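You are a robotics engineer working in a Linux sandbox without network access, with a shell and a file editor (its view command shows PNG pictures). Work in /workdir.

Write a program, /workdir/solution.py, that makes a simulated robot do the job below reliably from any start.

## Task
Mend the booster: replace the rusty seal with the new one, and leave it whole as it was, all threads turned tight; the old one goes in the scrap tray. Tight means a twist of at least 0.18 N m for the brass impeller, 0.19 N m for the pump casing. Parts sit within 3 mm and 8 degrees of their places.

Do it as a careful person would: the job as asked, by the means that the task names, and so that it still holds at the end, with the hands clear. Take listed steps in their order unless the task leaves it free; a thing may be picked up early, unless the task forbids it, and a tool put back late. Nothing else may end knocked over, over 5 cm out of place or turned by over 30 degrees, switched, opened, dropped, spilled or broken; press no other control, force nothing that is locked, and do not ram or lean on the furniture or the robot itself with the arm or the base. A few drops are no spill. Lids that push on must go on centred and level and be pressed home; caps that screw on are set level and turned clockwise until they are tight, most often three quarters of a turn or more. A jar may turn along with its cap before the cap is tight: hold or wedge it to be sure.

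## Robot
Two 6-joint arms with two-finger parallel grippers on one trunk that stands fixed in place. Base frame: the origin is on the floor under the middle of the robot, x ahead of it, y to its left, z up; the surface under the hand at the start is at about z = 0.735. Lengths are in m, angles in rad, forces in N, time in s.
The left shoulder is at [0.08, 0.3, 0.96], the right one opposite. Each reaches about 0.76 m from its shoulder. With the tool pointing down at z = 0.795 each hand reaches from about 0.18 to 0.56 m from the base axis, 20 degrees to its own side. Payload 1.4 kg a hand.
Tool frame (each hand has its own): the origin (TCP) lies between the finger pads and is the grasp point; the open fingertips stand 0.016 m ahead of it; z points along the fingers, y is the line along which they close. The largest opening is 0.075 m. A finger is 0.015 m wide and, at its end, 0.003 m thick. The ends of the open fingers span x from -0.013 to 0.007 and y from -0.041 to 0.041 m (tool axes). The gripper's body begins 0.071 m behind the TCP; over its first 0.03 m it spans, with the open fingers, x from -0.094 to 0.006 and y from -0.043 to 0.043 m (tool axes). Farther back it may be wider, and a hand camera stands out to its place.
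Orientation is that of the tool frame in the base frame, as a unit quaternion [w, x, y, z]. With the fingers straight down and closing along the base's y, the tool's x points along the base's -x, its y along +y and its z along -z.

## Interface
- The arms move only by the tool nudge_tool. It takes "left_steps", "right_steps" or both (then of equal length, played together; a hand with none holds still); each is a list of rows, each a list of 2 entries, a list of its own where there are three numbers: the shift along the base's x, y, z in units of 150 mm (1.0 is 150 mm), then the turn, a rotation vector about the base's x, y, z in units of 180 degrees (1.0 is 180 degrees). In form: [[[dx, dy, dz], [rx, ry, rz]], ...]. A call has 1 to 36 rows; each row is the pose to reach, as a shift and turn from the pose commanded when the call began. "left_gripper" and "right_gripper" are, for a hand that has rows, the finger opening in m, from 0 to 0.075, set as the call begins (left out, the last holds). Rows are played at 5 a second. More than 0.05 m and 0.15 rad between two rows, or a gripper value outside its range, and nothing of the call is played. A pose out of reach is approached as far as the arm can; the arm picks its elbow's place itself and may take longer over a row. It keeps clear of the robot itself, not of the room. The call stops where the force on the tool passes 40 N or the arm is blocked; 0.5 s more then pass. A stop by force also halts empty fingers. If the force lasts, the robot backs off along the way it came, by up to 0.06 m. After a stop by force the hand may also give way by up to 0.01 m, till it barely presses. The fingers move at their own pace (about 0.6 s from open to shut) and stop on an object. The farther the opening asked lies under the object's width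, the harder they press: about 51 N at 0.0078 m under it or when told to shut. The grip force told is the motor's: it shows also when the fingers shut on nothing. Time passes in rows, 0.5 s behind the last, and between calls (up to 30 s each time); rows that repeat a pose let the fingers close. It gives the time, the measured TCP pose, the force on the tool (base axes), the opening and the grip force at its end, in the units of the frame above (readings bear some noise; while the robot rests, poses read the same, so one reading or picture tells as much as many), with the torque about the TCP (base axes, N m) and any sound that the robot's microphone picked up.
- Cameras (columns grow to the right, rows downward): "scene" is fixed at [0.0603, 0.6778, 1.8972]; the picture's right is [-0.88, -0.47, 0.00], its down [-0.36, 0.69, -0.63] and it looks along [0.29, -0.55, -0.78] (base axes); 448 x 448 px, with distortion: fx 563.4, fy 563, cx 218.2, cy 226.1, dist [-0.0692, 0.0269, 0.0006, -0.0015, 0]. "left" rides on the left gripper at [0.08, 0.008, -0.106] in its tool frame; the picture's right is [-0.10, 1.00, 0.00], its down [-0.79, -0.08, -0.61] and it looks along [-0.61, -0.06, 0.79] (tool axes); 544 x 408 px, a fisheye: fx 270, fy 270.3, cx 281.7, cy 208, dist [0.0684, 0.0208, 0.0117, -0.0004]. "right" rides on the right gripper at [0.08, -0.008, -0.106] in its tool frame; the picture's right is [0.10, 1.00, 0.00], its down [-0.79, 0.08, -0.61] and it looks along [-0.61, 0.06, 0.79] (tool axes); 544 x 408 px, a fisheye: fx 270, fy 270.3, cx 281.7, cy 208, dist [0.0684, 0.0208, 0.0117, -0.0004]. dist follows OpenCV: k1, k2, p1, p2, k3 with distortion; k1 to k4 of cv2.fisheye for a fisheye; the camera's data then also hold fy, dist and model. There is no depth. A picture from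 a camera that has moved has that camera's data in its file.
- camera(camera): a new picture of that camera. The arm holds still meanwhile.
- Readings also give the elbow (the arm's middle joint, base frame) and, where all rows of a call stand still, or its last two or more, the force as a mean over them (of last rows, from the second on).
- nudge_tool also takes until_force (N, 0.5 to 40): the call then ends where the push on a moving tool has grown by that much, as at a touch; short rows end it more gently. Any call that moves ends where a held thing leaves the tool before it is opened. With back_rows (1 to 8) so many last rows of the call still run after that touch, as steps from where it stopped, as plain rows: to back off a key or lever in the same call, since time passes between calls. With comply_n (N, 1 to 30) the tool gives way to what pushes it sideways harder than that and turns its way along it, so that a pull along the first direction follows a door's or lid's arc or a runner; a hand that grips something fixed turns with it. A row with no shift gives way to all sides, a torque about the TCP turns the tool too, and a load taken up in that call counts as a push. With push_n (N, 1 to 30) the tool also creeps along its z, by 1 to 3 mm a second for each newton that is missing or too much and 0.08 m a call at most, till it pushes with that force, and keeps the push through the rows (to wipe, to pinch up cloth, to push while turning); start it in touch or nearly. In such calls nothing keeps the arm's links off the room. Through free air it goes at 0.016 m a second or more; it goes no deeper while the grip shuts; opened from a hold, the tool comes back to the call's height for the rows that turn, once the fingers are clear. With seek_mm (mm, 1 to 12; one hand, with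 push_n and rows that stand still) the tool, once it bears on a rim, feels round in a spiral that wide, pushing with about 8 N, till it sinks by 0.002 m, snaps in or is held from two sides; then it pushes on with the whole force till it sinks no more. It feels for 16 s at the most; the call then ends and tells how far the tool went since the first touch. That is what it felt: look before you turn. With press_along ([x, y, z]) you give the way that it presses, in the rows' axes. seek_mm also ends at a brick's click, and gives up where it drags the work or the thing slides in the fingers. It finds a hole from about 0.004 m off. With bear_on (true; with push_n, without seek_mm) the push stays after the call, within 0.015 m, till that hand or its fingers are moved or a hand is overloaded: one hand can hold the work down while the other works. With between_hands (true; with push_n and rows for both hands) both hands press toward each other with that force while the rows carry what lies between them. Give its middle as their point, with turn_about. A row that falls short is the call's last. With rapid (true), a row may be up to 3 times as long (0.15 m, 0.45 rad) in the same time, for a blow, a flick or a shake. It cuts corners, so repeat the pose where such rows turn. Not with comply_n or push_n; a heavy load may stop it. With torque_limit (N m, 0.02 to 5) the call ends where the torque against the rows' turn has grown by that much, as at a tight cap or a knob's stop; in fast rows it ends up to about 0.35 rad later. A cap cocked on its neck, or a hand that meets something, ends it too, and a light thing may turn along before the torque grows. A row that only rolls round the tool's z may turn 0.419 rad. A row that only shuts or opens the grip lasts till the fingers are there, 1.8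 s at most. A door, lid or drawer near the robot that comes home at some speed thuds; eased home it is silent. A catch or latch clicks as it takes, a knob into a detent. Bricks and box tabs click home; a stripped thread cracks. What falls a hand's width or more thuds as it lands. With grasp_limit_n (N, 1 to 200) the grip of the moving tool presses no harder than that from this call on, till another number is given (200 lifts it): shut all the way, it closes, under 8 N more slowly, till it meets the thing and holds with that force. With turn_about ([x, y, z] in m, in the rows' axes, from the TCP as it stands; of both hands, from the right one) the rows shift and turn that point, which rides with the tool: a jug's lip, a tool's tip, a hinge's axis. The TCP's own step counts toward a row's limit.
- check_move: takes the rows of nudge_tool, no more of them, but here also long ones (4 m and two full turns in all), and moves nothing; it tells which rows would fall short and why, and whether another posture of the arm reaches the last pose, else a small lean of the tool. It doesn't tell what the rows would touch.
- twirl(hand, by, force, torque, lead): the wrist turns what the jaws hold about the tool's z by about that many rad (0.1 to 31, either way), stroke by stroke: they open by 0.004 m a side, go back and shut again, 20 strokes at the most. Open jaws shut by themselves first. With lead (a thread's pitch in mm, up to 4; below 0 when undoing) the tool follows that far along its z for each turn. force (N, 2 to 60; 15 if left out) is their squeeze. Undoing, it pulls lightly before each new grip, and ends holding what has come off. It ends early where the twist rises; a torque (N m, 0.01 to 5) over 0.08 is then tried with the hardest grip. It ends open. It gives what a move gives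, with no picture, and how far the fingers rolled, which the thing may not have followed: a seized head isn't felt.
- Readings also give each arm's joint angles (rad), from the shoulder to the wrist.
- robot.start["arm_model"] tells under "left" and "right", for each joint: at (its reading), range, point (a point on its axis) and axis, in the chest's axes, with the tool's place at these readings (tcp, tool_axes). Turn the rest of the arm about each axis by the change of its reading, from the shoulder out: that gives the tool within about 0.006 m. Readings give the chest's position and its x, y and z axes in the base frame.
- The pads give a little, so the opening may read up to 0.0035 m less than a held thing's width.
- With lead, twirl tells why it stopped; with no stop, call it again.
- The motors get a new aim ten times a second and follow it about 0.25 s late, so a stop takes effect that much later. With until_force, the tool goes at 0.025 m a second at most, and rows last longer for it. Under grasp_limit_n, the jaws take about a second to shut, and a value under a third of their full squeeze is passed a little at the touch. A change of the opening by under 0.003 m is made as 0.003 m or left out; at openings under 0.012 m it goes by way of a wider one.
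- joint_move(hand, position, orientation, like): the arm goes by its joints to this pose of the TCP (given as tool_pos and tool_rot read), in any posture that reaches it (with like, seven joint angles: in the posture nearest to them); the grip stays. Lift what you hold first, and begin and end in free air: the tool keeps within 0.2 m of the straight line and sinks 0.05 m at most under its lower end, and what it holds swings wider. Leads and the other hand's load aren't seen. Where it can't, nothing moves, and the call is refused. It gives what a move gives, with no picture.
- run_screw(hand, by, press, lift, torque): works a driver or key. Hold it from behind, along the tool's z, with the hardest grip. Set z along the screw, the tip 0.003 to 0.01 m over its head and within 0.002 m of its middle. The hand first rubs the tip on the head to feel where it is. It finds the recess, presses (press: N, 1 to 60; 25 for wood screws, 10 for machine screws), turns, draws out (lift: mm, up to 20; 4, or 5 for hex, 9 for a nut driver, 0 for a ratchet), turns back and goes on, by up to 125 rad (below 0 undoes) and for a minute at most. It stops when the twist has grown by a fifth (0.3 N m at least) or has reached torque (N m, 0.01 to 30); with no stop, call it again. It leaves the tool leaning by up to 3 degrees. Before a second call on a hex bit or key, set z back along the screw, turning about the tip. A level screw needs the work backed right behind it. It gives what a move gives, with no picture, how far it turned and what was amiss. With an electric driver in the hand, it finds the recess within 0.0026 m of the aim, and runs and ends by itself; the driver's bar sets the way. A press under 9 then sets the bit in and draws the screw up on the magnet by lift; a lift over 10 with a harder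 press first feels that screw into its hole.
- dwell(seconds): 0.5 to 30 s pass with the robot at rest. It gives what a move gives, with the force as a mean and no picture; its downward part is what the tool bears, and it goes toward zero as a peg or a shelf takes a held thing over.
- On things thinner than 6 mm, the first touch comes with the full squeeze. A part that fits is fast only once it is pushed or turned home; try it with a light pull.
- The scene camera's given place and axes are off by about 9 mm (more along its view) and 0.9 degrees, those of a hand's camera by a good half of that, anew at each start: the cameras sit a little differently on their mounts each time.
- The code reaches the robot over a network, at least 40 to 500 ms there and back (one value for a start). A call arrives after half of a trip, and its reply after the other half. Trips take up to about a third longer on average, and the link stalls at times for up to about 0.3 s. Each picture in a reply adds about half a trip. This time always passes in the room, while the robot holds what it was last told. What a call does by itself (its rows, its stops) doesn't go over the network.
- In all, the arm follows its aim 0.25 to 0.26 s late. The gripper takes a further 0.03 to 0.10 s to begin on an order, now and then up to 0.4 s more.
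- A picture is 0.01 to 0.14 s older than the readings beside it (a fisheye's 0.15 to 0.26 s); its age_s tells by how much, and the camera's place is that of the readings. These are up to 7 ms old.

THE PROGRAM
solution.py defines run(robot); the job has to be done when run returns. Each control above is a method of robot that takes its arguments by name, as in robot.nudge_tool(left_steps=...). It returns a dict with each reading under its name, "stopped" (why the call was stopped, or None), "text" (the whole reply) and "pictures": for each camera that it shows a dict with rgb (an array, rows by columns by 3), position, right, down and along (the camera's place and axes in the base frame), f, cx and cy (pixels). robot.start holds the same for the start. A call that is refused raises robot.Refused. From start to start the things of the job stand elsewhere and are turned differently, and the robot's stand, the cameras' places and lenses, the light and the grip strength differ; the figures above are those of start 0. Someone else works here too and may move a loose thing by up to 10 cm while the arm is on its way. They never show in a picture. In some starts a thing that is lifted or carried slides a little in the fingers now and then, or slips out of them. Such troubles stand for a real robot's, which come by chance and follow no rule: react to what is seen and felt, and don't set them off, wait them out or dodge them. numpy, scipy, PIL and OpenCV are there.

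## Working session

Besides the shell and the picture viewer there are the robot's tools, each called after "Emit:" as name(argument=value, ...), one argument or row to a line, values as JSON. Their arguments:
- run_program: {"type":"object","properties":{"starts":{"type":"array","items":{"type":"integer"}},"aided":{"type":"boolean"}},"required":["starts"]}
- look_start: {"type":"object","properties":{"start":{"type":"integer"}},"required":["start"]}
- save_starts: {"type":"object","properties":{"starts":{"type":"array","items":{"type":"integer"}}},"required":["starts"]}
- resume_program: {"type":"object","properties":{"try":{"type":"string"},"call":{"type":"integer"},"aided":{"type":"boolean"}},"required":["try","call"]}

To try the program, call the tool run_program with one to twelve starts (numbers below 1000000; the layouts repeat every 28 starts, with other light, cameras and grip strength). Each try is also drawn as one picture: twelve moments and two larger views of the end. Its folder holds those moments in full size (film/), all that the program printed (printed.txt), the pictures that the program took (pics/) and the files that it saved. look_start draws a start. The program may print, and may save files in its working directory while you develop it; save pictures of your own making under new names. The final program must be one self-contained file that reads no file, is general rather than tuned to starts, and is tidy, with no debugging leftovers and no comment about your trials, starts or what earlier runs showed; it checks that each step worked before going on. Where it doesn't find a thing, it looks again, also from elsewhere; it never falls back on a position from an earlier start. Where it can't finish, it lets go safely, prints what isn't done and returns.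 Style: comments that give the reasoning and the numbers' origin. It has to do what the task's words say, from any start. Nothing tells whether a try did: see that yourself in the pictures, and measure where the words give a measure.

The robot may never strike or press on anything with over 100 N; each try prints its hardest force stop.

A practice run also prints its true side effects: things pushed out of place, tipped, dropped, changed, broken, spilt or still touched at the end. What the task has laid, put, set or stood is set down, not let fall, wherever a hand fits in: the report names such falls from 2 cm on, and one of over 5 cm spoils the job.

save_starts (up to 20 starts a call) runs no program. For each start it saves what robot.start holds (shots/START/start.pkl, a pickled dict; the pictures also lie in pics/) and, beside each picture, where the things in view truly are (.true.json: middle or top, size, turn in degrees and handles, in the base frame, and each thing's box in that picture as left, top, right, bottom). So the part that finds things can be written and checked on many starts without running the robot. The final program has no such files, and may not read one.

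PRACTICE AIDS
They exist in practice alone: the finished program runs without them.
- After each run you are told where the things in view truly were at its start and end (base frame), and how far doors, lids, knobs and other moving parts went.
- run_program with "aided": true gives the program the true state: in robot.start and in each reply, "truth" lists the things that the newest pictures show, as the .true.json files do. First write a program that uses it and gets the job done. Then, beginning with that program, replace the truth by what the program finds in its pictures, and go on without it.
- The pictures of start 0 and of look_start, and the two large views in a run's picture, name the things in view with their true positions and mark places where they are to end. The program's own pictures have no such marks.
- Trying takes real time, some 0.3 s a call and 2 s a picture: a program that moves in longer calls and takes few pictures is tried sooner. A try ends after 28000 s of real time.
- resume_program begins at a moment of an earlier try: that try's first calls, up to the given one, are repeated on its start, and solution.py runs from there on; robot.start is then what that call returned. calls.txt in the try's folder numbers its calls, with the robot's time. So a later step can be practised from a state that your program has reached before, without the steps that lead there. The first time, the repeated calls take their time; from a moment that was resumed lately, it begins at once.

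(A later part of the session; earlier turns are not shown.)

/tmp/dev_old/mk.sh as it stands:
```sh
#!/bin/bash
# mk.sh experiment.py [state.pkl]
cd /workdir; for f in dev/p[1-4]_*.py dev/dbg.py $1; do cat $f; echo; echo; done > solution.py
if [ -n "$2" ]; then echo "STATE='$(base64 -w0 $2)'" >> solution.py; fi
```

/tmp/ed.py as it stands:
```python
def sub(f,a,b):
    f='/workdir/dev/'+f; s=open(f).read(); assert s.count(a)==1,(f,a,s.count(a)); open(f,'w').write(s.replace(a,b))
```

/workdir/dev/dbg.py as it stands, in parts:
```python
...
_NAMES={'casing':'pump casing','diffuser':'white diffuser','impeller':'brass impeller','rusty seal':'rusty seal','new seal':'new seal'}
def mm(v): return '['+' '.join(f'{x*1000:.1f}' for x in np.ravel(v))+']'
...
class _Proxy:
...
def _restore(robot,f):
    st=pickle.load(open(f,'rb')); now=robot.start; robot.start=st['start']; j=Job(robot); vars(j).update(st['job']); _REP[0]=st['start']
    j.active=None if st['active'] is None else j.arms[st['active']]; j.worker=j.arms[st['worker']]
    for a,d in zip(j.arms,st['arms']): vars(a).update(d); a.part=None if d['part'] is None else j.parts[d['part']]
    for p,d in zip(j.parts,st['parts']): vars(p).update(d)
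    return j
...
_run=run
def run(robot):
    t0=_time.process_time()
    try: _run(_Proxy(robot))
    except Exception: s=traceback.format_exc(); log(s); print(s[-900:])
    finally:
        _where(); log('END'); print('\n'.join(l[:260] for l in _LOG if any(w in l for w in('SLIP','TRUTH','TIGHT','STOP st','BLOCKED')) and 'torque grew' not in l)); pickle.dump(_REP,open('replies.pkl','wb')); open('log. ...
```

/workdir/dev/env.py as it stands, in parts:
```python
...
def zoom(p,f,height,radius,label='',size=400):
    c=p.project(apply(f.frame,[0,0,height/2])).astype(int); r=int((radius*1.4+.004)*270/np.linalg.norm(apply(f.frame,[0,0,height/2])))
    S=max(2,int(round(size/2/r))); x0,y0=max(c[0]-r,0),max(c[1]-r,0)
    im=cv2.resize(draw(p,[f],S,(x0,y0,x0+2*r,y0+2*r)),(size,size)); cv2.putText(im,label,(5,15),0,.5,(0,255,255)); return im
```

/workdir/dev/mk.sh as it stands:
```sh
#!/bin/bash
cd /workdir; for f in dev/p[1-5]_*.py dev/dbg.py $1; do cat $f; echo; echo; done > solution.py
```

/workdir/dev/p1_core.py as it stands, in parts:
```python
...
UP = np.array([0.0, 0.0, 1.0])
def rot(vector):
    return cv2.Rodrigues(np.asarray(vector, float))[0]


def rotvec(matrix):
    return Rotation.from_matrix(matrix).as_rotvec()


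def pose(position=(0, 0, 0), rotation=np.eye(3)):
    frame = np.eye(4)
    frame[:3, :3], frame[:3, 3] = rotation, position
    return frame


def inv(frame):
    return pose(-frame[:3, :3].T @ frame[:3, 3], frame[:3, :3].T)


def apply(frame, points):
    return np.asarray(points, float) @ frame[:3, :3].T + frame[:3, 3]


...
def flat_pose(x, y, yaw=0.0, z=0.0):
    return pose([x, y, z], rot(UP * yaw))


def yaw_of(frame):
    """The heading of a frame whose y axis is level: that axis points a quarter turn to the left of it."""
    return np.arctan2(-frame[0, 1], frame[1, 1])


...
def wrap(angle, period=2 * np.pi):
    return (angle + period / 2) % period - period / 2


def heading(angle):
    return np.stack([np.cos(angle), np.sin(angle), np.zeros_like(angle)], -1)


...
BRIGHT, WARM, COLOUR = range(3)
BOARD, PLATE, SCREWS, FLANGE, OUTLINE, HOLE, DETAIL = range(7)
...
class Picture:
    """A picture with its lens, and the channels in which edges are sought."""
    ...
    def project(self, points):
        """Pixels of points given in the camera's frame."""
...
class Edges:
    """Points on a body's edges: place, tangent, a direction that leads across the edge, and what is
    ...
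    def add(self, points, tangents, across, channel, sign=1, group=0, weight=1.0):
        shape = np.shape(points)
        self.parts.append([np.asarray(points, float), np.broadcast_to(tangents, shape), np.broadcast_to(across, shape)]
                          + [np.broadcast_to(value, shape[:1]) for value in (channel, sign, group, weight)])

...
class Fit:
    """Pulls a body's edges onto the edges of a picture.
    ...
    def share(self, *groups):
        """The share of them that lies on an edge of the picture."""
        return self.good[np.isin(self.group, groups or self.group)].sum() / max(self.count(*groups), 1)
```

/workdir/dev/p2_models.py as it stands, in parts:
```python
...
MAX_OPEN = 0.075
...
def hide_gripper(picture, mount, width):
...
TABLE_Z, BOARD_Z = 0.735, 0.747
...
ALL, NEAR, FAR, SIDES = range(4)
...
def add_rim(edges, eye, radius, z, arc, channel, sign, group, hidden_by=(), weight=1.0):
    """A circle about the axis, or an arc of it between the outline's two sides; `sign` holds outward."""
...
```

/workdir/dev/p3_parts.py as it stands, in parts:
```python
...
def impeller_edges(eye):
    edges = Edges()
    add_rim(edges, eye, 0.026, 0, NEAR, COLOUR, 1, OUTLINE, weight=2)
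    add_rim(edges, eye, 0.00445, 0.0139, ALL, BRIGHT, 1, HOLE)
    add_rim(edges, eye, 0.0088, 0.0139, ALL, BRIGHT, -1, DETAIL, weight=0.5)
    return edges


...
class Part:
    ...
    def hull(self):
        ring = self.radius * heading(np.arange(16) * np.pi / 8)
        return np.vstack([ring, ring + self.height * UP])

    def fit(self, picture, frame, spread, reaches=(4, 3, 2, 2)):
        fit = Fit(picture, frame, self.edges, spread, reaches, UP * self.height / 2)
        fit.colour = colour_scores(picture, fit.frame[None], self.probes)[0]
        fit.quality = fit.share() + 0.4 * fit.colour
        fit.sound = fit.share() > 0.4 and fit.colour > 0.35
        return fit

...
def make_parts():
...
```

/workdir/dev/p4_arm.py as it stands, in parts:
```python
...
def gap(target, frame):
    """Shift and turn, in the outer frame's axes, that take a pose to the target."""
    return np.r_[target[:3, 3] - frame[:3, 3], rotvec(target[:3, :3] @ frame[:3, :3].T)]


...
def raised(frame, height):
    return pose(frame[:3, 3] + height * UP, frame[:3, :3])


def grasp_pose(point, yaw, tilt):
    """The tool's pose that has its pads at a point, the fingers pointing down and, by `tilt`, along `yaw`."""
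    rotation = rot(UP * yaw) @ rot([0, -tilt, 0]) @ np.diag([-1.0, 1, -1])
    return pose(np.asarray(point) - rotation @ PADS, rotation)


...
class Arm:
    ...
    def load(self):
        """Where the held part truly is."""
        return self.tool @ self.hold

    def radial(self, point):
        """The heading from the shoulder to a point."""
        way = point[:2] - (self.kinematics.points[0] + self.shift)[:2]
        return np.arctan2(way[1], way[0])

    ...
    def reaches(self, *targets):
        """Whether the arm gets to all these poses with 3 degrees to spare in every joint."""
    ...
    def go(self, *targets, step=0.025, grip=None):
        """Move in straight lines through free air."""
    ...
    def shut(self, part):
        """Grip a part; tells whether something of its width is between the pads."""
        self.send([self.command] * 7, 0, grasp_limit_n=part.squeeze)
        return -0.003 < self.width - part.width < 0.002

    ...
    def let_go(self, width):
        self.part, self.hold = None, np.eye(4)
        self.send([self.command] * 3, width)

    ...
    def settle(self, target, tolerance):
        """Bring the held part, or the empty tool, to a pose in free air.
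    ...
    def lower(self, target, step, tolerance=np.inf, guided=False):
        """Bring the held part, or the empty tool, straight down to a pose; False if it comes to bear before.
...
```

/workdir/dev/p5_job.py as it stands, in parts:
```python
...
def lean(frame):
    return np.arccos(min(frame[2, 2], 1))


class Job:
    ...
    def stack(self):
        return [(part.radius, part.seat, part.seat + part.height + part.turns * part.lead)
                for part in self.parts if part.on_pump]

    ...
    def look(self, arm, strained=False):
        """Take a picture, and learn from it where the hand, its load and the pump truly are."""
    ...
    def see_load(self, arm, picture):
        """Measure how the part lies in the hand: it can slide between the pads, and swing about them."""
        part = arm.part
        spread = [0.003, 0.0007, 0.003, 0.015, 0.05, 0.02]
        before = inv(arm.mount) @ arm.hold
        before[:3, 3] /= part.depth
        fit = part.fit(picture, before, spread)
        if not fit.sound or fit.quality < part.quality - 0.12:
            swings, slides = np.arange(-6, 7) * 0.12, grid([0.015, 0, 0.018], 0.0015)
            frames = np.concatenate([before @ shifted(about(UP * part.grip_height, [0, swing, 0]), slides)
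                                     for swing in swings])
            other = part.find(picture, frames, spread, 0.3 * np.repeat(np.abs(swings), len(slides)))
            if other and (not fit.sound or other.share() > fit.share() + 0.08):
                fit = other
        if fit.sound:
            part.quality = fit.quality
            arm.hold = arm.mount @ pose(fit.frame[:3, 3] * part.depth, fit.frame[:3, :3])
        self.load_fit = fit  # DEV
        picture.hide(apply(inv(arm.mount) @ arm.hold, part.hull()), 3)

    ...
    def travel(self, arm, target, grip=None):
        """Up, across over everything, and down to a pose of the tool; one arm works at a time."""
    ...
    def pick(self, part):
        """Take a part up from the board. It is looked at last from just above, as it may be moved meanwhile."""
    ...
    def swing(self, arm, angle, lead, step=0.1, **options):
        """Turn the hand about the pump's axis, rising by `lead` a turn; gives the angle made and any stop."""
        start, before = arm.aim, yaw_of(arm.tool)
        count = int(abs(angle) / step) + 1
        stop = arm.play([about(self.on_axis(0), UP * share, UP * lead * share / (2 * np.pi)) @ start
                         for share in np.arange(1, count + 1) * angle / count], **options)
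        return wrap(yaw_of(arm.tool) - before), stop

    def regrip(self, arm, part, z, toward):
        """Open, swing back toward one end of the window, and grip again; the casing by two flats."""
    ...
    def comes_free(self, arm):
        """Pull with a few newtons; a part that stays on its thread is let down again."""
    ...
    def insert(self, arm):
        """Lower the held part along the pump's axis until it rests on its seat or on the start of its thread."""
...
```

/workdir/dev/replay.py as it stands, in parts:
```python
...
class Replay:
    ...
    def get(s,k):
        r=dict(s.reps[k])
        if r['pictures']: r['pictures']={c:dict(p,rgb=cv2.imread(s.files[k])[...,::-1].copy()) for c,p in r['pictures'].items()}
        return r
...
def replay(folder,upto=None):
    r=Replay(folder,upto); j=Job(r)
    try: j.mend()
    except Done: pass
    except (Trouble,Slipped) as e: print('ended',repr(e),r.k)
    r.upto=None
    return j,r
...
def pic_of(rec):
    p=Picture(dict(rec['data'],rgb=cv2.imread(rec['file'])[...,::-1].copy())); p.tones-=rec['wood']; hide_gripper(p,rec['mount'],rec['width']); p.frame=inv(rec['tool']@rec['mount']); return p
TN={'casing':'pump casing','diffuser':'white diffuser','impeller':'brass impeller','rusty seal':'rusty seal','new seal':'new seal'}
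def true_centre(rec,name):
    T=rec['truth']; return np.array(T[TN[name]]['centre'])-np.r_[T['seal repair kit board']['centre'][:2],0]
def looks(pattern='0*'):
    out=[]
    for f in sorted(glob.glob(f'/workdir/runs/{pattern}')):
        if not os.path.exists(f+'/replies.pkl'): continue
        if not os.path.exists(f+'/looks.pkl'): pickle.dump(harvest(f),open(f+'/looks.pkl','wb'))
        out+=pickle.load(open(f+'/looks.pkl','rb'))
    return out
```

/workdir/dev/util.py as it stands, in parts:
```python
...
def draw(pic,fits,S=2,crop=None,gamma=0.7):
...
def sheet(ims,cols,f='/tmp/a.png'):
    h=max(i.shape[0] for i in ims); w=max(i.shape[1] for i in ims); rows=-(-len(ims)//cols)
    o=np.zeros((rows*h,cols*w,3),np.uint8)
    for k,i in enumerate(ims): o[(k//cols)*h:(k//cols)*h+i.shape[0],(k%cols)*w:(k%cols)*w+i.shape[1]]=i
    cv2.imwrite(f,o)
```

```bash
cd /workdir/dev; cat > /tmp/t2.py <<'E'
exec(open('/workdir/dev/env.py').read()); exec(open('/workdir/dev/replay.py').read())
L=looks('02[34]_*'); P={p.name:p for p in make_parts()}
ims=[]; seen=set()
for r in L:
    if r['part'] or 'new seal' not in r['truth']: continue
    c=true_centre(r,'new seal')
    if c[2]>0.76 or np.linalg.norm(r['tool'][:2,3]-c[:2])>0.02 or r['tool'][2,3]<0.85 or r['folder'] in seen: continue
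    seen.add(r['folder'])
    p=pic_of(r); f=P['new seal'].fit(p,p.frame@pose(c-0.01*UP),[0.002,0.002,0.001,0.006,0.006,0.01])
    cpx=p.project(apply(f.frame,[0,0,.01])).astype(int); R=22
    im=cv2.resize(p.data['rgb'][cpx[1]-R:cpx[1]+R,cpx[0]-R:cpx[0]+R,::-1],(264,264),interpolation=cv2.INTER_CUBIC)
    cv2.putText(im,f"{r['folder'][-7:]} sh{f.share():.2f} c{f.colour:.2f}",(3,14),0,.45,(0,0,255)); ims.append(im)
sheet(ims,5)
E
python /tmp/t2.py
```

```text
(no output)
```

View /tmp/a.png

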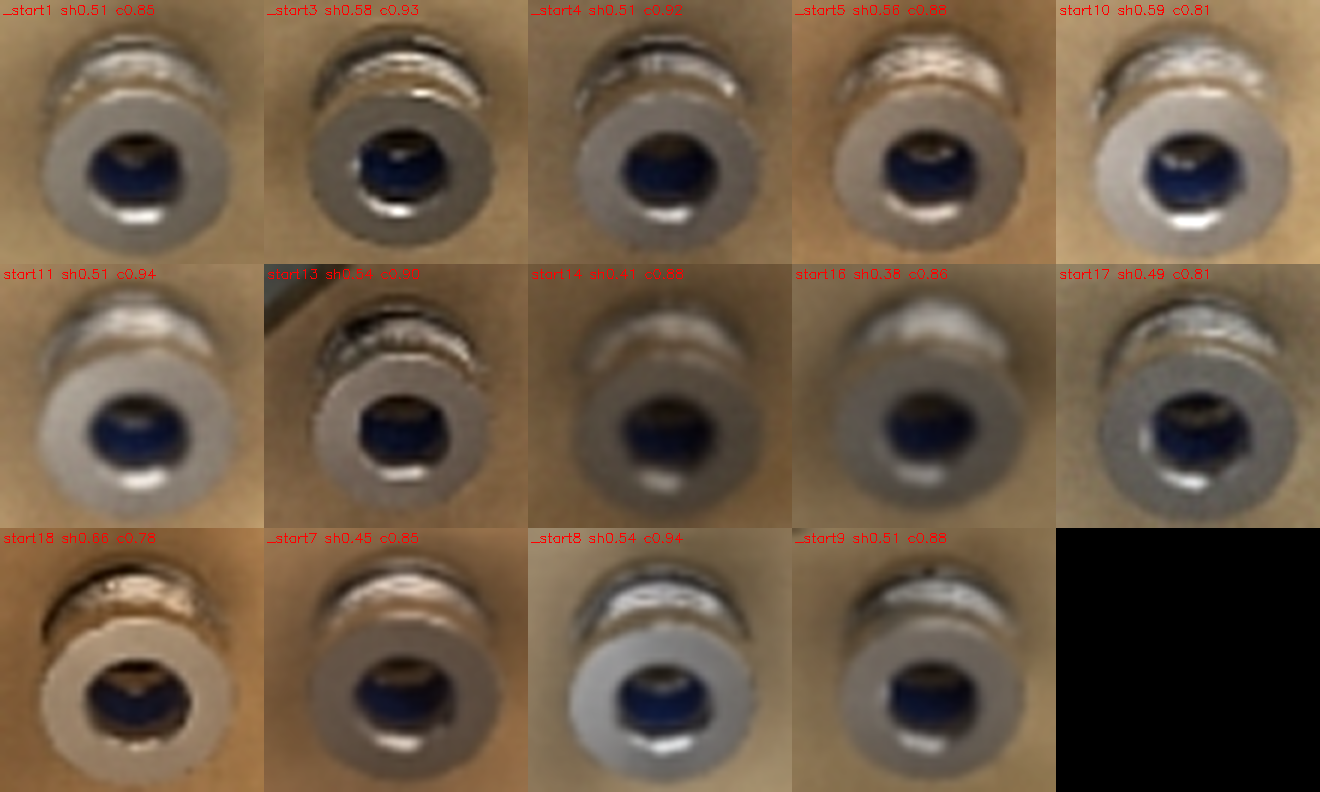

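```bash
cd /workdir/dev; cat > /tmp/t3.py <<'E'
exec(open('/workdir/dev/env.py').read()); exec(open('/workdir/dev/replay.py').read())
L=looks('024_start12'); r=L[-1]; p=pic_of(r)
cam=r['before']@r['mount']; model=partial(bench_edges,board=np.eye(4),stack=r['stack'])
f=Fit(p,inv(cam),model,np.r_[[0.002]*3,[0.01]*3,0.001,0.001,0.008],[7,5,3,2,2],cam[:3,3])
g=Fit(p,inv(cam),model,3*np.r_[[0.002]*3,[0.01]*3,0.001,0.001,0.008],[16,12,8,5,3,2,2],cam[:3,3])
for x in (f,g): print(x.x,x.share(),x.share(BOARD),x.share(PLATE,SCREWS,FLANGE))
print(r['before'][:3,3])
sheet([draw(p,[f],1),draw(p,[g],1)],2)
# surprise statistics of all looks
L=looks('02[34]_*')
S=np.array([gap(r['tool'],r['before']) for r in L if r.get('ok')])
print('surprise mm',np.percentile(np.linalg.norm(S[:,:3],axis=1)*1000,[50,90,99,100]),'deg',np.percentile(np.degrees(np.linalg.norm(S[:,3:],axis=1)),[50,90,99,100]))
for n in TN:
    rows=[]
    for r in L:
        if r['part']==n and r.get('ok'):
            ld=r['tool']@r['hold']; l0=r['tool']@r['hold0']; t=r['truth'][TN[n]]
            rows.append((np.degrees(lean(ld)),t['tilt'],*(1000*(r['hold']-r['hold0'])[:3,3]),np.degrees(rotvec(r['hold0'][:3,:3].T@r['hold'][:3,:3])[1])))
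            if abs(rows[-1][0]-rows[-1][1])>3 or np.abs(rows[-1][2:5]).max()>3.5 or t['tilt']>3: print('   ',n,r['folder'][-11:],r['k'],np.round(rows[-1],1),'err',(1000*(apply(ld,UP*{'casing':.036,'diffuser':.024,'impeller':.007}.get(n,.01))-true_centre(r,n))).round(1))
    rows=np.array(rows); print(n,len(rows),'est-true tilt rms',np.sqrt(np.mean((rows[:,0]-rows[:,1])**2)).round(2),'true tilt mean',rows[:,1].mean().round(2))
E
python /tmp/t3.py
```

```text
[-0.0024  0.0015  0.0015 -0.0048 -0.0028  0.0098 -0.0002 -0.0001 -0.0004] 0.13198442030362312 0.16752140174877422 0.07450748989692312
[ 0.0028 -0.0078  0.008  -0.0569  0.0333  0.0222 -0.0001  0.005  -0.0084] 0.37507348194323387 0.5074240011158135 0.2678236157584718
[-0.0038 -0.0031  0.9082]
surprise mm [1.0561 2.7183 5.6012 9.9822] deg [0.2336 0.7093 1.215  1.5096]
    casing /023_start3 76 [ 0.3  1.  -6.  -2.8  2.3 -1.2] err [-0.3  0.1  1.3]
casing 63 est-true tilt rms 0.53 true tilt mean 0.98
diffuser 69 est-true tilt rms 0.33 true tilt mean 0.67
    impeller 024_start12 194 [ 4.1  1.  -2.5 -0.8 -0.3  3. ] err [-1.1  1.   0.7]
    impeller 024_start17 192 [ 3.   2.  -4.5 -0.5  4.9 -3.3] err [ 7.2 -0.9 -1.8]
    impeller 024_start18 197 [5.1 2.  0.5 0.3 0.  5. ] err [1.6 0.8 0.2]
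    impeller 024_start18 310 [ 5.3  1.   0.5 -0.2 -0.5  4. ] err [ 0.9 -0.3  0.1]
    impeller 024_start18 317 [ 1.7  4.  -1.  -0.   1.3 -1.2] err [ 1.7 -1.1 -0.8]
    impeller 024_start18 333 [ 2.4  4.   0.8  0.1 -1.5 -1.6] err [ 0.3 -0.   0.6]
impeller 71 est-true tilt rms 1.18 true tilt mean 1.06
rusty seal 42 est-true tilt rms 1.17 true tilt mean 1.45
    new seal 024_start10 287 [ 2.5  1.   2.9 -0.1 -3.7  2.8] err [-1.7  1.2  2.4]
    new seal 024_start13 290 [ 1.4  1.   8.5  0.1 -9.8  1.4] err [-8.5  6.1  6.7]
    new seal 024_start17 295 [ 1.9  1.   3.6 -0.7 -4.9  2.1] err [-3.5  1.5  3.5]
    new seal /024_start9 294 [ 0.7  1.   7.4  0.8 -9.6  0.8] err [-8.6  6.   5.9]
new seal 55 est-true tilt rms 0.82 true tilt mean 0.78
```

View /tmp/a.png

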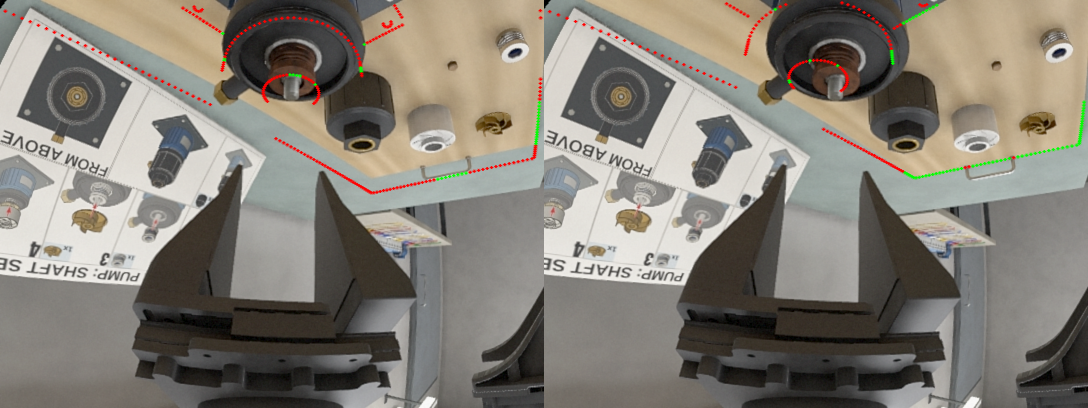

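```bash
cd /workdir/dev; cat > /tmp/t4.py <<'E'
exec(open('/workdir/dev/env.py').read()); exec(open('/workdir/dev/replay.py').read())
L=looks('02[34]_*'); P={p.name:p for p in make_parts()}
ims=[]
for r in L:
    if r['part']=='impeller' and (r['folder'].split('_')[-1],r['k']) in [('start17',192),('start18',197),('start18',310),('start18',317),('start12',194),('start1',320)]:
        p=pic_of(r); f=P['impeller'].fit(p,inv(r['mount'])@r['hold'],[1e-5]*6)
        ims.append(zoom(p,f,0.014,0.024,f"{r['folder'][-7:]} {r['k']} sh{f.share():.2f}",440))
sheet(ims,3)
E
python /tmp/t4.py; grep -B3 -A8 ' 192 ' ../runs/024_start17/log.txt | cut -c1-250 | tail -12
```

```text
 189  475.5       look l [-5.0 1.8 886.0] y-36 sh 0.80/274 sur [-0.7 0.4 -0.7] [-0.2 0.3 -0.1] pump [0.0 0.0] [-0.0] | LOAD [-3.1 0.5 879.8] [2.1 -2.3] sh 0.63 c 0.93 hold [-1.4 0.2 13.6] err [0.2 -0.8 0.8] ttilt 1 tyaw -60.0
 189  475.5     spot [100.0 280.0 761.0] [-7.3]
 189  475.5     == put_down left  
 192  482.4       look l [94.8 280.6 782.4] y-7 sh 0.58/65 sur [0.1 -0.2 -0.3] [-0.6 0.0 0.4] pump [0.0 0.0] [-0.0] | LOAD [103.6 279.0 774.2] [-2.9 0.9] sh 0.67 c 1.00 hold [-5.9 -0.3 18.5] err [7.2 -0.9 -1.8] ttilt 2 tyaw -31.0
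 198  490.6       lower False to 749.8 lag [2.1] [-1.1 -1.3 17.0] [0.1 -0.7 13.5] [-0.6 -0.4 8.2] [-0.1 0.0 2.9] [0.9 0.5 2.1] [2.3 1.0 2.0]
 200  494.3   == take_off rusty seal
 204  504.4     look r [0.0 -3.6 898.5] y46 sh 0.83/299 sur [0.5 -1.4 -3.0] [-0.7 0.1 -0.2] pump [0.0 0.0] [-0.0]
 206  506.1     look r [0.3 -2.6 898.7] y46 sh 0.83/294 sur [0.5 -0.4 -0.2] [-0.0 0.0 -0.0] pump [0.0 0.0] [-0.0]
 206  506.1     on_pump rusty seal sh 0.54 c 0.91 [0.7 1.1 838.6] [-0.0 0.2] err [0.7 1.1 -0.4] ttilt 0 tyaw -90.0
 209  516.5     settle 3 [-0.1 -0.1 -0.2] [-0.2 -0.1 0.1]
 215  523.9     lower True to 862.3 lag [3.4] [0.6 0.2 38.1] [0.7 0.6 31.9] [-0.5 0.6 23.2] [0.2 -0.7 15.7] [-0.0 0.1 7.5] [0.1 -0.8 0.3]
 216  526.7     grip True w 0.0246 pads-place [0.4 -1.4 16.2]
```

View /tmp/a.png

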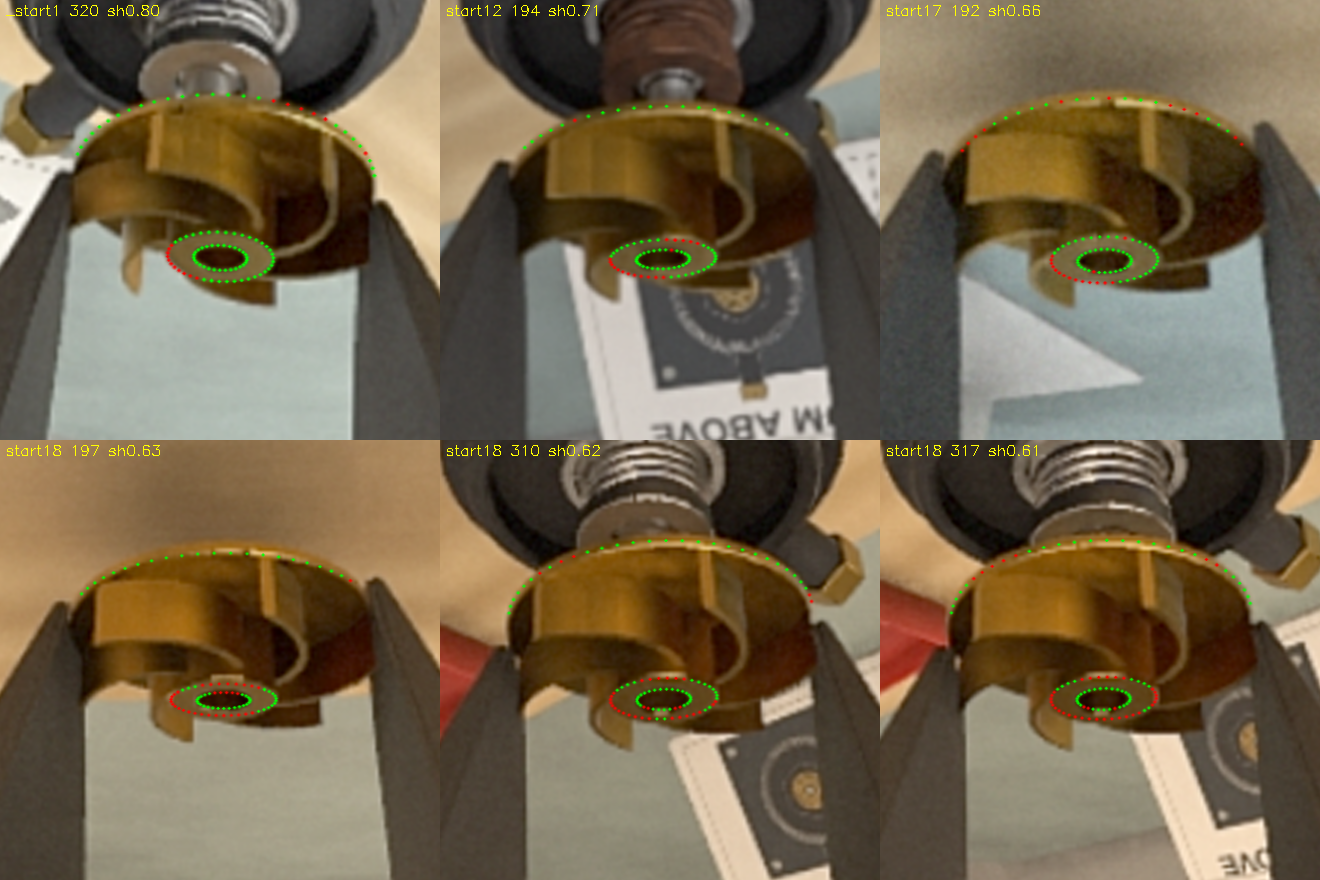

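```bash
cd /workdir/dev; cat > /tmp/t5.py <<'E'
exec(open('/workdir/dev/env.py').read()); exec(open('/workdir/dev/replay.py').read())
L=[r for r in looks('02[34]_*') if r['part']=='impeller' and r.get('ok')]; P={p.name:p for p in make_parts()}; part=P['impeller']
pics=[pic_of(r) for r in L]
def model(ch,up,zu=0.0018,r0=0.026,hub=0.5,zt=0.0139):
    def m(eye):
        e=Edges(); add_rim(e,eye,r0,0,NEAR,*ch,OUTLINE,weight=2)
        if up: add_rim(e,eye,r0,zu,NEAR,BRIGHT,1,DETAIL,weight=up)
        add_rim(e,eye,0.00445,zt,ALL,BRIGHT,1,HOLE); add_rim(e,eye,0.0088,zt,ALL,BRIGHT,-1,DETAIL,weight=hub); return e
    return m
rng=np.random.default_rng(0)
def ev(name,m,sw=0.05):
    part.edges=m; E=[]; rng=np.random.default_rng(0)
    for r,p in zip(L,pics):
        c=true_centre(r,'impeller'); yaw=yaw_of(r['tool'])
        for _ in range(2):
            g=flat_pose(0,0,yaw); g[:3,3]=c-0.007*UP+rng.normal(0,.001,3)
            f=part.fit(p,p.frame@g,[0.003,0.0007,0.003,0.015,sw,0.02]); w=inv(p.frame)@f.frame
            e=flat_pose(0,0,yaw)[:3,:3].T@(apply(w,0.007*UP)-c); t=flat_pose(0,0,yaw)[:3,:3].T@w[:3,2]
            E.append([*e*1000,*np.degrees(t[:2]),f.share(),np.degrees(lean(w))-r['truth']['brass impeller']['tilt']])
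    E=np.array(E); print(f'{name:22s} mean',E.mean(0).round(2),'sd',E.std(0).round(2),'max tilt err',np.abs(E[:,-1]).max().round(1))
ev('old',model((COLOUR,1),0))
ev('warm',model((WARM,-1),0))
ev('warm sw.02',model((WARM,-1),0),0.02)
for zu in (0.0012,0.0018,0.0024): ev(f'warm+up {zu}',model((WARM,-1),1,zu))
ev('warm r.0258',model((WARM,-1),0,r0=0.0257))
ev('warm r.0263',model((WARM,-1),0,r0=0.0263))
E
python /tmp/t5.py
```

```text
old                    mean [ 0.84 -0.22  0.11  0.65 -0.24  0.71  0.38] sd [1.37 0.74 1.04 1.61 0.46 0.12 1.15] max tilt err 4.9
warm                   mean [ 0.06 -0.25  0.49  0.86 -0.37  0.7   0.35] sd [1.33 0.8  0.68 1.4  0.4  0.09 1.27] max tilt err 7.1
warm sw.02             mean [ 0.23 -0.23  0.44  0.5  -0.34  0.7  -0.19] sd [1.62 0.79 0.68 0.67 0.42 0.08 0.96] max tilt err 3.9
warm+up 0.0012         mean [ 0.04 -0.24  0.47  1.2  -0.51  0.64  0.59] sd [1.55 0.79 0.81 1.46 0.46 0.07 1.44] max tilt err 8.8
warm+up 0.0018         mean [-0.1  -0.22  0.54  1.21 -0.63  0.69  0.7 ] sd [1.47 0.81 0.69 1.39 0.49 0.07 1.23] max tilt err 5.9
warm+up 0.0024         mean [-0.08 -0.24  0.55  0.69 -0.3   0.69  0.18] sd [1.54 0.81 0.85 1.29 0.4  0.08 1.2 ] max tilt err 8.3
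warm r.0258            mean [-0.82 -0.27  0.94  0.98 -0.37  0.7   0.44] sd [1.35 0.83 0.75 1.44 0.4  0.09 1.3 ] max tilt err 8.0
warm r.0263            mean [ 0.91 -0.21  0.01  0.7  -0.36  0.7   0.16] sd [1.47 0.77 0.85 1.15 0.41 0.09 1.09] max tilt err 3.8
```

```bash
cd /workdir/dev; ls ../runs/024_start7/ | grep state | tr '\n' ' '; grep -n 'spot\|worker' ../runs/024_start7/log.txt
python - <<'E'
exec(open('/tmp/ed.py').read())
sub('p3_parts.py',"add_rim(edges, eye, 0.026, 0, NEAR, COLOUR, 1, OUTLINE, weight=2)","add_rim(edges, eye, 0.026, 0, NEAR, WARM, -1, OUTLINE, weight=2)")
sub('p5_job.py',"spread = [0.003, 0.0007, 0.003, 0.015, 0.05, 0.02]","""# A picture tells little about a flat part's tilt.
        spread = [0.003, 0.0007, 0.003, 0.01, 0.02 * (part.height / part.radius)**2, 0.02]""")
sub('dbg.py',"""    try: _run(_Proxy(robot))""","""    try: (globals().get('_exp') or _run)(_Proxy(robot))""")
E
cat > /tmp/x1.py <<'E'
def _exp(robot):
    j=_restore(robot,glob_state)
    part=j.impeller
    arm=j.pick(part); print('insert',j.insert(arm)); part.on_pump=True
    last,first=j.window
    def tr(s): t=_T['brass impeller']; print(s,'z',t['centre'][2],'tilt',t['tilt'],'yaw',t['yaw'],'T',arm.twist,'hand',round(np.degrees(yaw_of(arm.tool))))
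    tr('inserted')
    j.regrip(arm,part,part.seat+0.00375,(first+last)/2); tr('regripped')
    print('free',j.comes_free(arm)); tr('pulled')
    for cw in (0,0.3,0.6,1.0):
        if cw: print(j.swing(arm,-cw,part.lead,0.05,torque_limit=0.3)); tr('cw')
        m,stop=j.swing(arm,cw+0.25,part.lead,0.02,torque_limit=0.25); print(np.degrees(m),bool(stop)); tr('ccw')
        f=j.comes_free(arm); print('free',f); tr('pulled')
        if f: return
    j.regrip(arm,part,part.seat+0.00375,first)
    print(j.swing(arm,-2.2,part.lead,0.07,torque_limit=0.3)); tr('cw')
    for a in (2.0,0.3):
        m,stop=j.swing(arm,a,part.lead,0.06 if a>1 else 0.02,torque_limit=0.25); print(np.degrees(m),bool(stop)); tr('ccw')
    f=j.comes_free(arm); print('free',f); tr('pulled')
E
```

```text
state_114.pkl state_209.pkl state_238.pkl state_316.pkl state_439.pkl state_493.pkl state_6.pkl state_87.pkl 5:   6   14.2 worker right [27.0] [-26.1 105.7]
44:  74  193.0     spot [-60.0 -160.0 815.0] [25.2]
57: 102  239.3     spot [-80.0 -280.0 780.0] [4.5]
104: 196  489.7     spot [60.0 -120.0 761.0] [69.1]
```

```bash
cd /workdir/dev; cat > x.sh <<'E'
#!/bin/bash
# x.sh experiment.py folder call
(echo "glob_state='/workdir/runs/$2/state_$3.pkl'"; cat $1) > /tmp/_x.py; /workdir/dev/mk.sh /tmp/_x.py
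E
chmod +x x.sh; ./x.sh /tmp/x1.py 024_start7 316
```

```text
(no output)
```

Emit:
resume_program(
  try="024_start7",
  call=316,
  aided=true,
)

```text
start 7: the program ran to its end; ended at 753 s after 48 calls; force stops 0; side effects: bp impeller is still touched; picture: runs/025_start7/film.png
truly, at the start (base frame, m): new seal middle [0.463, 0.154, 0.757], turned -101.0 degrees; white diffuser middle [0.432, 0.0, 0.863], turned -90.0 degrees; brass impeller middle [0.432, 0.0, 0.866], turned -90.0 degrees; pump casing middle [0.432, 0.0, 0.876], turned -90.0 degrees; scrap tray top [0.502, -0.255, 0.751], turned -90.0 degrees; scrap tray middle [0.502, -0.255, 0.759], turned -90.0 degrees; booster pump body middle [0.439, 0.0, 0.808], turned -90.0 degrees; seal repair kit board middle [0.432, 0.0, 0.757], turned -90.0 degrees
truly, at the end (base frame, m): new seal middle [0.433, 0.0, 0.849], turned -119.0 degrees; white diffuser middle [0.359, -0.277, 0.771], turned -125.0 degrees; brass impeller middle [0.427, -0.002, 0.884], turned -40.0 degrees; pump casing middle [0.373, -0.159, 0.783], turned -65.0 degrees; rusty seal middle [0.504, -0.253, 0.761], turned -124.0 degrees; scrap tray top [0.502, -0.255, 0.751], turned -90.0 degrees; booster pump body middle [0.439, 0.0, 0.808], turned -90.0 degrees; seal repair kit board middle [0.432, 0.0, 0.757], turned -90.0 degrees; scrap tray middle [0.502, -0.255, 0.759], turned -90.0 degrees; seal repair leaflet middle [0.809, -0.028, 0.868], turned -75.0 degrees
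insert 0.0006950667107799013
inserted z 0.87 tilt 0 yaw -54.0 T 0.02 hand 40
regripped z 0.87 tilt 0 yaw -54.0 T 0.0 hand 40
free True
pulled z 0.874 tilt 1 yaw -54.0 T 0.0 hand 40
14.167216814519513 False
ccw z 0.879 tilt 0 yaw -40.0 T 0.0 hand 54
free True
pulled z 0.884 tilt 2 yaw -40.0 T 0.05 hand 54
  48  752.6 TRUTH casing [-59.0 -159.0 783.0] t0 y-65.0 | diffuser [-73.0 -277.0 771.0] t0 y-125.0 | impeller [-5.0 -2.0 884.0] t2 y-40.0 | rusty seal [72.0 -253.0 761.0] t0 y-124.0 | new seal [1.0 0.0 849.0] t0 y-119.0
calls 48 pics 6 t 752.6 cpu 1
```

```bash
cd /workdir/dev; cat > /tmp/x1.py <<'E'
def _exp(robot):
    j=_restore(robot,glob_state)
    part=j.impeller
    arm=j.pick(part); print('insert',j.insert(arm)); part.on_pump=True
    last,first=j.window
    def tr(s): t=_T['brass impeller']; print(s,'z',t['centre'][2],'tilt',t['tilt'],'yaw',t['yaw'],'T',arm.twist,'hand',round(np.degrees(yaw_of(arm.tool))))
    tr('inserted')
    j.regrip(arm,part,part.seat+0.00375,first-0.8); tr('regripped')
    def back(): arm.lower(raised(arm.load, -0.02), 0.003, guided=True)
    for cw in (0.05,0.1,0.2,0.4,0.8,1.2):
        j.swing(arm,-cw,part.lead,0.05,torque_limit=0.3); tr(f'cw {cw}')
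        f=j.comes_free(arm); print('   free',f)
        if f: back(); continue
        m,stop=j.swing(arm,cw+0.3,part.lead,0.02,torque_limit=0.25); tr(f'ccw {np.degrees(m):.0f} {bool(stop)}')
        f=j.comes_free(arm); print('   free',f)
        if f: back()
        j.regrip(arm,part,part.seat+0.00375,first-0.5); tr('regripped')
E
./x.sh /tmp/x1.py 024_start7 316
```

```text
(no output)
```

Emit:
resume_program(
  try="024_start7",
  call=316,
  aided=true,
)

```text
start 7: the program ran to its end; ended at 955 s after 144 calls; force stops 0; side effects: bp impeller is still touched; picture: runs/026_start7/film.png
truly, at the start (base frame, m): new seal middle [0.463, 0.154, 0.757], turned -101.0 degrees; white diffuser middle [0.432, 0.0, 0.863], turned -90.0 degrees; brass impeller middle [0.432, 0.0, 0.866], turned -90.0 degrees; pump casing middle [0.432, 0.0, 0.876], turned -90.0 degrees; scrap tray top [0.502, -0.255, 0.751], turned -90.0 degrees; scrap tray middle [0.502, -0.255, 0.759], turned -90.0 degrees; booster pump body middle [0.439, 0.0, 0.808], turned -90.0 degrees; seal repair kit board middle [0.432, 0.0, 0.757], turned -90.0 degrees
truly, at the end (base frame, m): new seal middle [0.433, 0.0, 0.849], turned -119.0 degrees; white diffuser middle [0.359, -0.277, 0.771], turned -125.0 degrees; brass impeller middle [0.432, 0.0, 0.87], turned -13.0 degrees; pump casing middle [0.373, -0.159, 0.783], turned -65.0 degrees; rusty seal middle [0.504, -0.253, 0.761], turned -124.0 degrees; scrap tray top [0.502, -0.255, 0.751], turned -90.0 degrees; booster pump body middle [0.439, 0.0, 0.808], turned -90.0 degrees; seal repair kit board middle [0.432, 0.0, 0.757], turned -90.0 degrees; scrap tray middle [0.502, -0.255, 0.759], turned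 -90.0 degrees; seal repair leaflet middle [0.809, -0.028, 0.868], turned -75.0 degrees
insert 0.0005497401471374896
inserted z 0.87 tilt 0 yaw -55.0 T 0.02 hand 40
regripped z 0.87 tilt 0 yaw -55.0 T -0.03 hand 60
cw 0.05 z 0.87 tilt 0 yaw -57.0 T 0.01 hand 58
   free False
ccw 5 True z 0.87 tilt 0 yaw -52.0 T -0.03 hand 63
   free True
regripped z 0.87 tilt 0 yaw -52.0 T 0.0 hand 77
cw 0.1 z 0.87 tilt 0 yaw -57.0 T 0.05 hand 72
   free False
ccw 10 True z 0.87 tilt 0 yaw -52.0 T 0.06 hand 82
   free True
regripped z 0.87 tilt 0 yaw -52.0 T -0.02 hand 77
cw 0.2 z 0.87 tilt 0 yaw -63.0 T 0.04 hand 66
   free True
cw 0.4 z 0.87 tilt 0 yaw -87.0 T 0.1 hand 44
   free False
ccw 39 False z 0.87 tilt 1 yaw -50.0 T -0.02 hand 83
   free True
regripped z 0.87 tilt 0 yaw -50.0 T 0.02 hand 77
cw 0.8 z 0.87 tilt 0 yaw -95.0 T 0.06 hand 32
   free False
ccw 63 False z 0.87 tilt 1 yaw -33.0 T -0.01 hand 95
   free True
regripped z 0.87 tilt 0 yaw -33.0 T -0.03 hand 77
cw 1.2 z 0.87 tilt 0 yaw -98.0 T 0.07 hand 9
   free False
ccw 86 False z 0.87 tilt 1 yaw -12.0 T 0.0 hand 95
   free True
regripped z 0.87 tilt 0 yaw -13.0 T 0.02 hand 77
 144  954.6 TRUTH casing [-59.0 -159.0 783.0] t0 y-65.0 | diffuser [-73.0 -277.0 771.0] t0 y-125.0 | impeller [0.0 0.0 870.0] t0 y-13.0 | rusty seal [72.0 -253.0 761.0] t0 y-124.0 | new seal [1.0 0.0 849.0] t0 y-119.0
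calls 144 pics 11 t 954.6 cpu 2
```

```bash
cd /workdir/dev; cat > /tmp/x2.py <<'E'
def _exp(robot):
    j=_restore(robot,glob_state); R=[]
    def snap(arm,tag):
        p=j.look(arm); R.append(dict(k=_S['calls'],tag=tag,arm=arm.name,side=arm.side,mount=arm.mount,wood=arm.wood,width=arm.width,tool=arm.tool,hold=arm.hold,truth=dict(_T),data=p.data,stack=j.stack(),pump=j.pump)); pickle.dump(R,open('snaps.pkl','wb'))
    def centre(part): return np.array(_T[_NAMES[part.name]]['centre'])-np.r_[_T['seal repair kit board']['centre'][:2],0]
    def views(arm,part,tag):
        c=centre(part); print(tag,part.name,mm(c),_T[_NAMES[part.name]]['tilt'])
        for dy,h,t in ((0,0.2,0.1),(-0.9,0.11,0.1),(0.9,0.11,0.1),(0,0.11,0.5)):
            v=grasp_pose([c[0],c[1],BOARD_Z+h+0.03*(part is j.casing)],arm.radial(c)+dy,t)
            if arm.reaches(v): j.travel(arm,v,MAX_OPEN); snap(arm,f'{tag} {part.name}')
        print('   ',mm(centre(part)),_T[_NAMES[part.name]]['tilt'])
    def take(arm,part,frame,h,yaw,tilt):
        point=apply(frame,UP*h); point[2]=max(point[2],BOARD_Z+0.016); t=grasp_pose(point,yaw,tilt)
        j.travel(arm,raised(t,0.06),part.opening); j.look(arm); arm.settle(raised(t,0.05),0.0015); arm.lower(t,0.007)
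        ok=arm.shut(part); print('grip',ok,arm.width); arm.part=part; arm.hold=inv(arm.tool)@frame
        arm.go(raised(arm.aim,0.07),step=0.01)
    def drop(arm,part,place,yaw,tilt):
        t=grasp_pose([*place,0],yaw,tilt); low=apply(t@arm.hold,part.hull())[:,2].min(); z=max(BOARD_Z-low+0.002,BOARD_Z+0.018)
        arm.go(raised(t,z+0.05)); p=arm.part; arm.part=None; snap(arm,f'held {part.name}'); arm.part=p
        arm.lower(raised(t,z)@arm.hold,0.005); arm.let_go(MAX_OPEN); arm.go(raised(arm.tool,0.07),step=0.01)
    for part,arm,spot in ((j.new,j.left,(0.0,0.26)),(j.impeller,j.right,(0.05,-0.14)),(j.diffuser,j.right,(-0.05,-0.33)),(j.casing,j.right,(-0.05,-0.17))):
      try:
        yaw=arm.radial(np.array(spot))
        h=part.grip_height if part is j.casing else part.height/2
        if part is j.casing: yaw+=wrap(yaw_of(part.frame)-yaw,np.pi/3)
        f=flat_pose(*centre(part)[:2],yaw,BOARD_Z)
        take(arm,part,f,h,yaw,np.radians(40))
        drop(arm,part,spot,yaw,np.radians(-38)); views(arm,part,'S')
        if _T[_NAMES[part.name]]['tilt']>60 and part is not j.casing:
            Rm=rot(UP*yaw)@rot([0,-np.pi/2,0]); Rm=Rm if Rm[:3,2]@heading(yaw)>0 else Rm
            Rm=rot(UP*yaw)@rot([0,np.pi/2,0])
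            f=pose(centre(part)-Rm[:,2]*part.height/2,Rm)
            take(arm,part,f,h,yaw,np.radians(40))
            drop(arm,part,spot,yaw,np.radians(-38)); views(arm,part,'D')
      except (Slipped,Trouble) as e:
        print('EXC',repr(e)); arm.let_go(MAX_OPEN); arm.go(raised(arm.tool,0.07),step=0.01)
      part.frame=None
E
./x.sh /tmp/x2.py 024_start7 238
```

```text
(no output)
```

Emit:
resume_program(
  try="024_start7",
  call=238,
  aided=true,
)

```text
start 7: the program ran to its end; ended at 860 s after 157 calls; force stops 0; side effects: none; picture: runs/027_start7/film.png
truly, at the start (base frame, m): new seal middle [0.463, 0.154, 0.757], turned -101.0 degrees; white diffuser middle [0.432, 0.0, 0.863], turned -90.0 degrees; brass impeller middle [0.432, 0.0, 0.866], turned -90.0 degrees; pump casing middle [0.432, 0.0, 0.876], turned -90.0 degrees; scrap tray top [0.502, -0.255, 0.751], turned -90.0 degrees; scrap tray middle [0.502, -0.255, 0.759], turned -90.0 degrees; booster pump body middle [0.439, 0.0, 0.808], turned -90.0 degrees; seal repair kit board middle [0.432, 0.0, 0.757], turned -90.0 degrees
truly, at the end (base frame, m): new seal middle [0.548, 0.251, 0.757], turned -58.0 degrees; white diffuser middle [0.397, -0.335, 0.771], turned -66.0 degrees; brass impeller middle [0.509, -0.115, 0.754], turned -26.0 degrees; pump casing middle [0.475, -0.087, 0.794], turned -101.0 degrees; rusty seal middle [0.504, -0.253, 0.761], turned -124.0 degrees; scrap tray top [0.502, -0.255, 0.751], turned -90.0 degrees; booster pump body middle [0.439, 0.0, 0.808], turned -90.0 degrees; seal repair kit board middle [0.432, 0.0, 0.757], turned -90.0 degrees; scrap tray middle [0.502, -0.255, 0.759], turned -90.0 degrees; seal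 repair leaflet middle [0.809, -0.028, 0.868], turned -75.0 degrees
grip True 0.0251
S new seal [21.0 263.0 760.0] 90
    [21.0 263.0 760.0] 90
grip True 0.0251
D new seal [116.0 251.0 757.0] 180
    [116.0 251.0 757.0] 180
grip False 0.0
EXC Slipped()
grip True 0.0599
S diffuser [-42.0 -329.0 778.0] 90
    [-42.0 -329.0 778.0] 90
grip True 0.0599
D diffuser [-35.0 -335.0 771.0] 180
    [-35.0 -335.0 771.0] 180
grip True 0.0395
S casing [43.0 -87.0 794.0] 75
    [43.0 -87.0 794.0] 75
 157  859.8 TRUTH casing [43.0 -87.0 794.0] t75 y-101.0 | diffuser [-35.0 -335.0 771.0] t180 y-66.0 | impeller [77.0 -115.0 754.0] t0 y-26.0 | rusty seal [72.0 -253.0 761.0] t0 y-124.0 | new seal [116.0 251.0 757.0] t180 y-58.0
calls 157 pics 29 t 859.8 cpu 4
```

```bash
cd /workdir/dev; cat >> replay.py <<'E'
def snaps(folder):
    out=pickle.load(open(f'/workdir/runs/{folder}/snaps.pkl','rb'))
    for r in out: r['folder']=folder
    return out
def snap_pic(r):
    p=Picture(r['data']); p.tones-=r['wood']; hide_gripper(p,r['mount'],r['width']); p.frame=inv(r['tool']@r['mount']); return p
def crop_at(p,point,radius,size=260,label=''):
    q=apply(p.frame,point); c=p.project(q); R=radius*270/np.linalg.norm(q)*1.15; S=size/2/R
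    M=np.array([[S,0,size/2-S*c[0]],[0,S,size/2-S*c[1]]]); im=cv2.warpAffine(np.ascontiguousarray(p.data['rgb'][...,::-1]),M,(size,size),flags=cv2.INTER_CUBIC)
    im=(255*(im/255.)**0.7).astype(np.uint8); cv2.putText(im,label,(3,13),0,.42,(0,0,255)); return im,M
E
cat > /tmp/t6.py <<'E'
exec(open('/workdir/dev/env.py').read()); exec(open('/workdir/dev/replay.py').read())
P={p.name:p for p in make_parts()}; ims=[]
for i,r in enumerate(snaps('027_start7')):
    n=r['tag'].split(' ',1)[1]; p=snap_pic(r); ims.append(crop_at(p,true_centre(r,n),np.hypot(P[n].radius,P[n].height/2)*1.25,260,f"{i} {r['tag']}")[0])
sheet(ims,5)
E
python /tmp/t6.py
```

```text
(no output)
```

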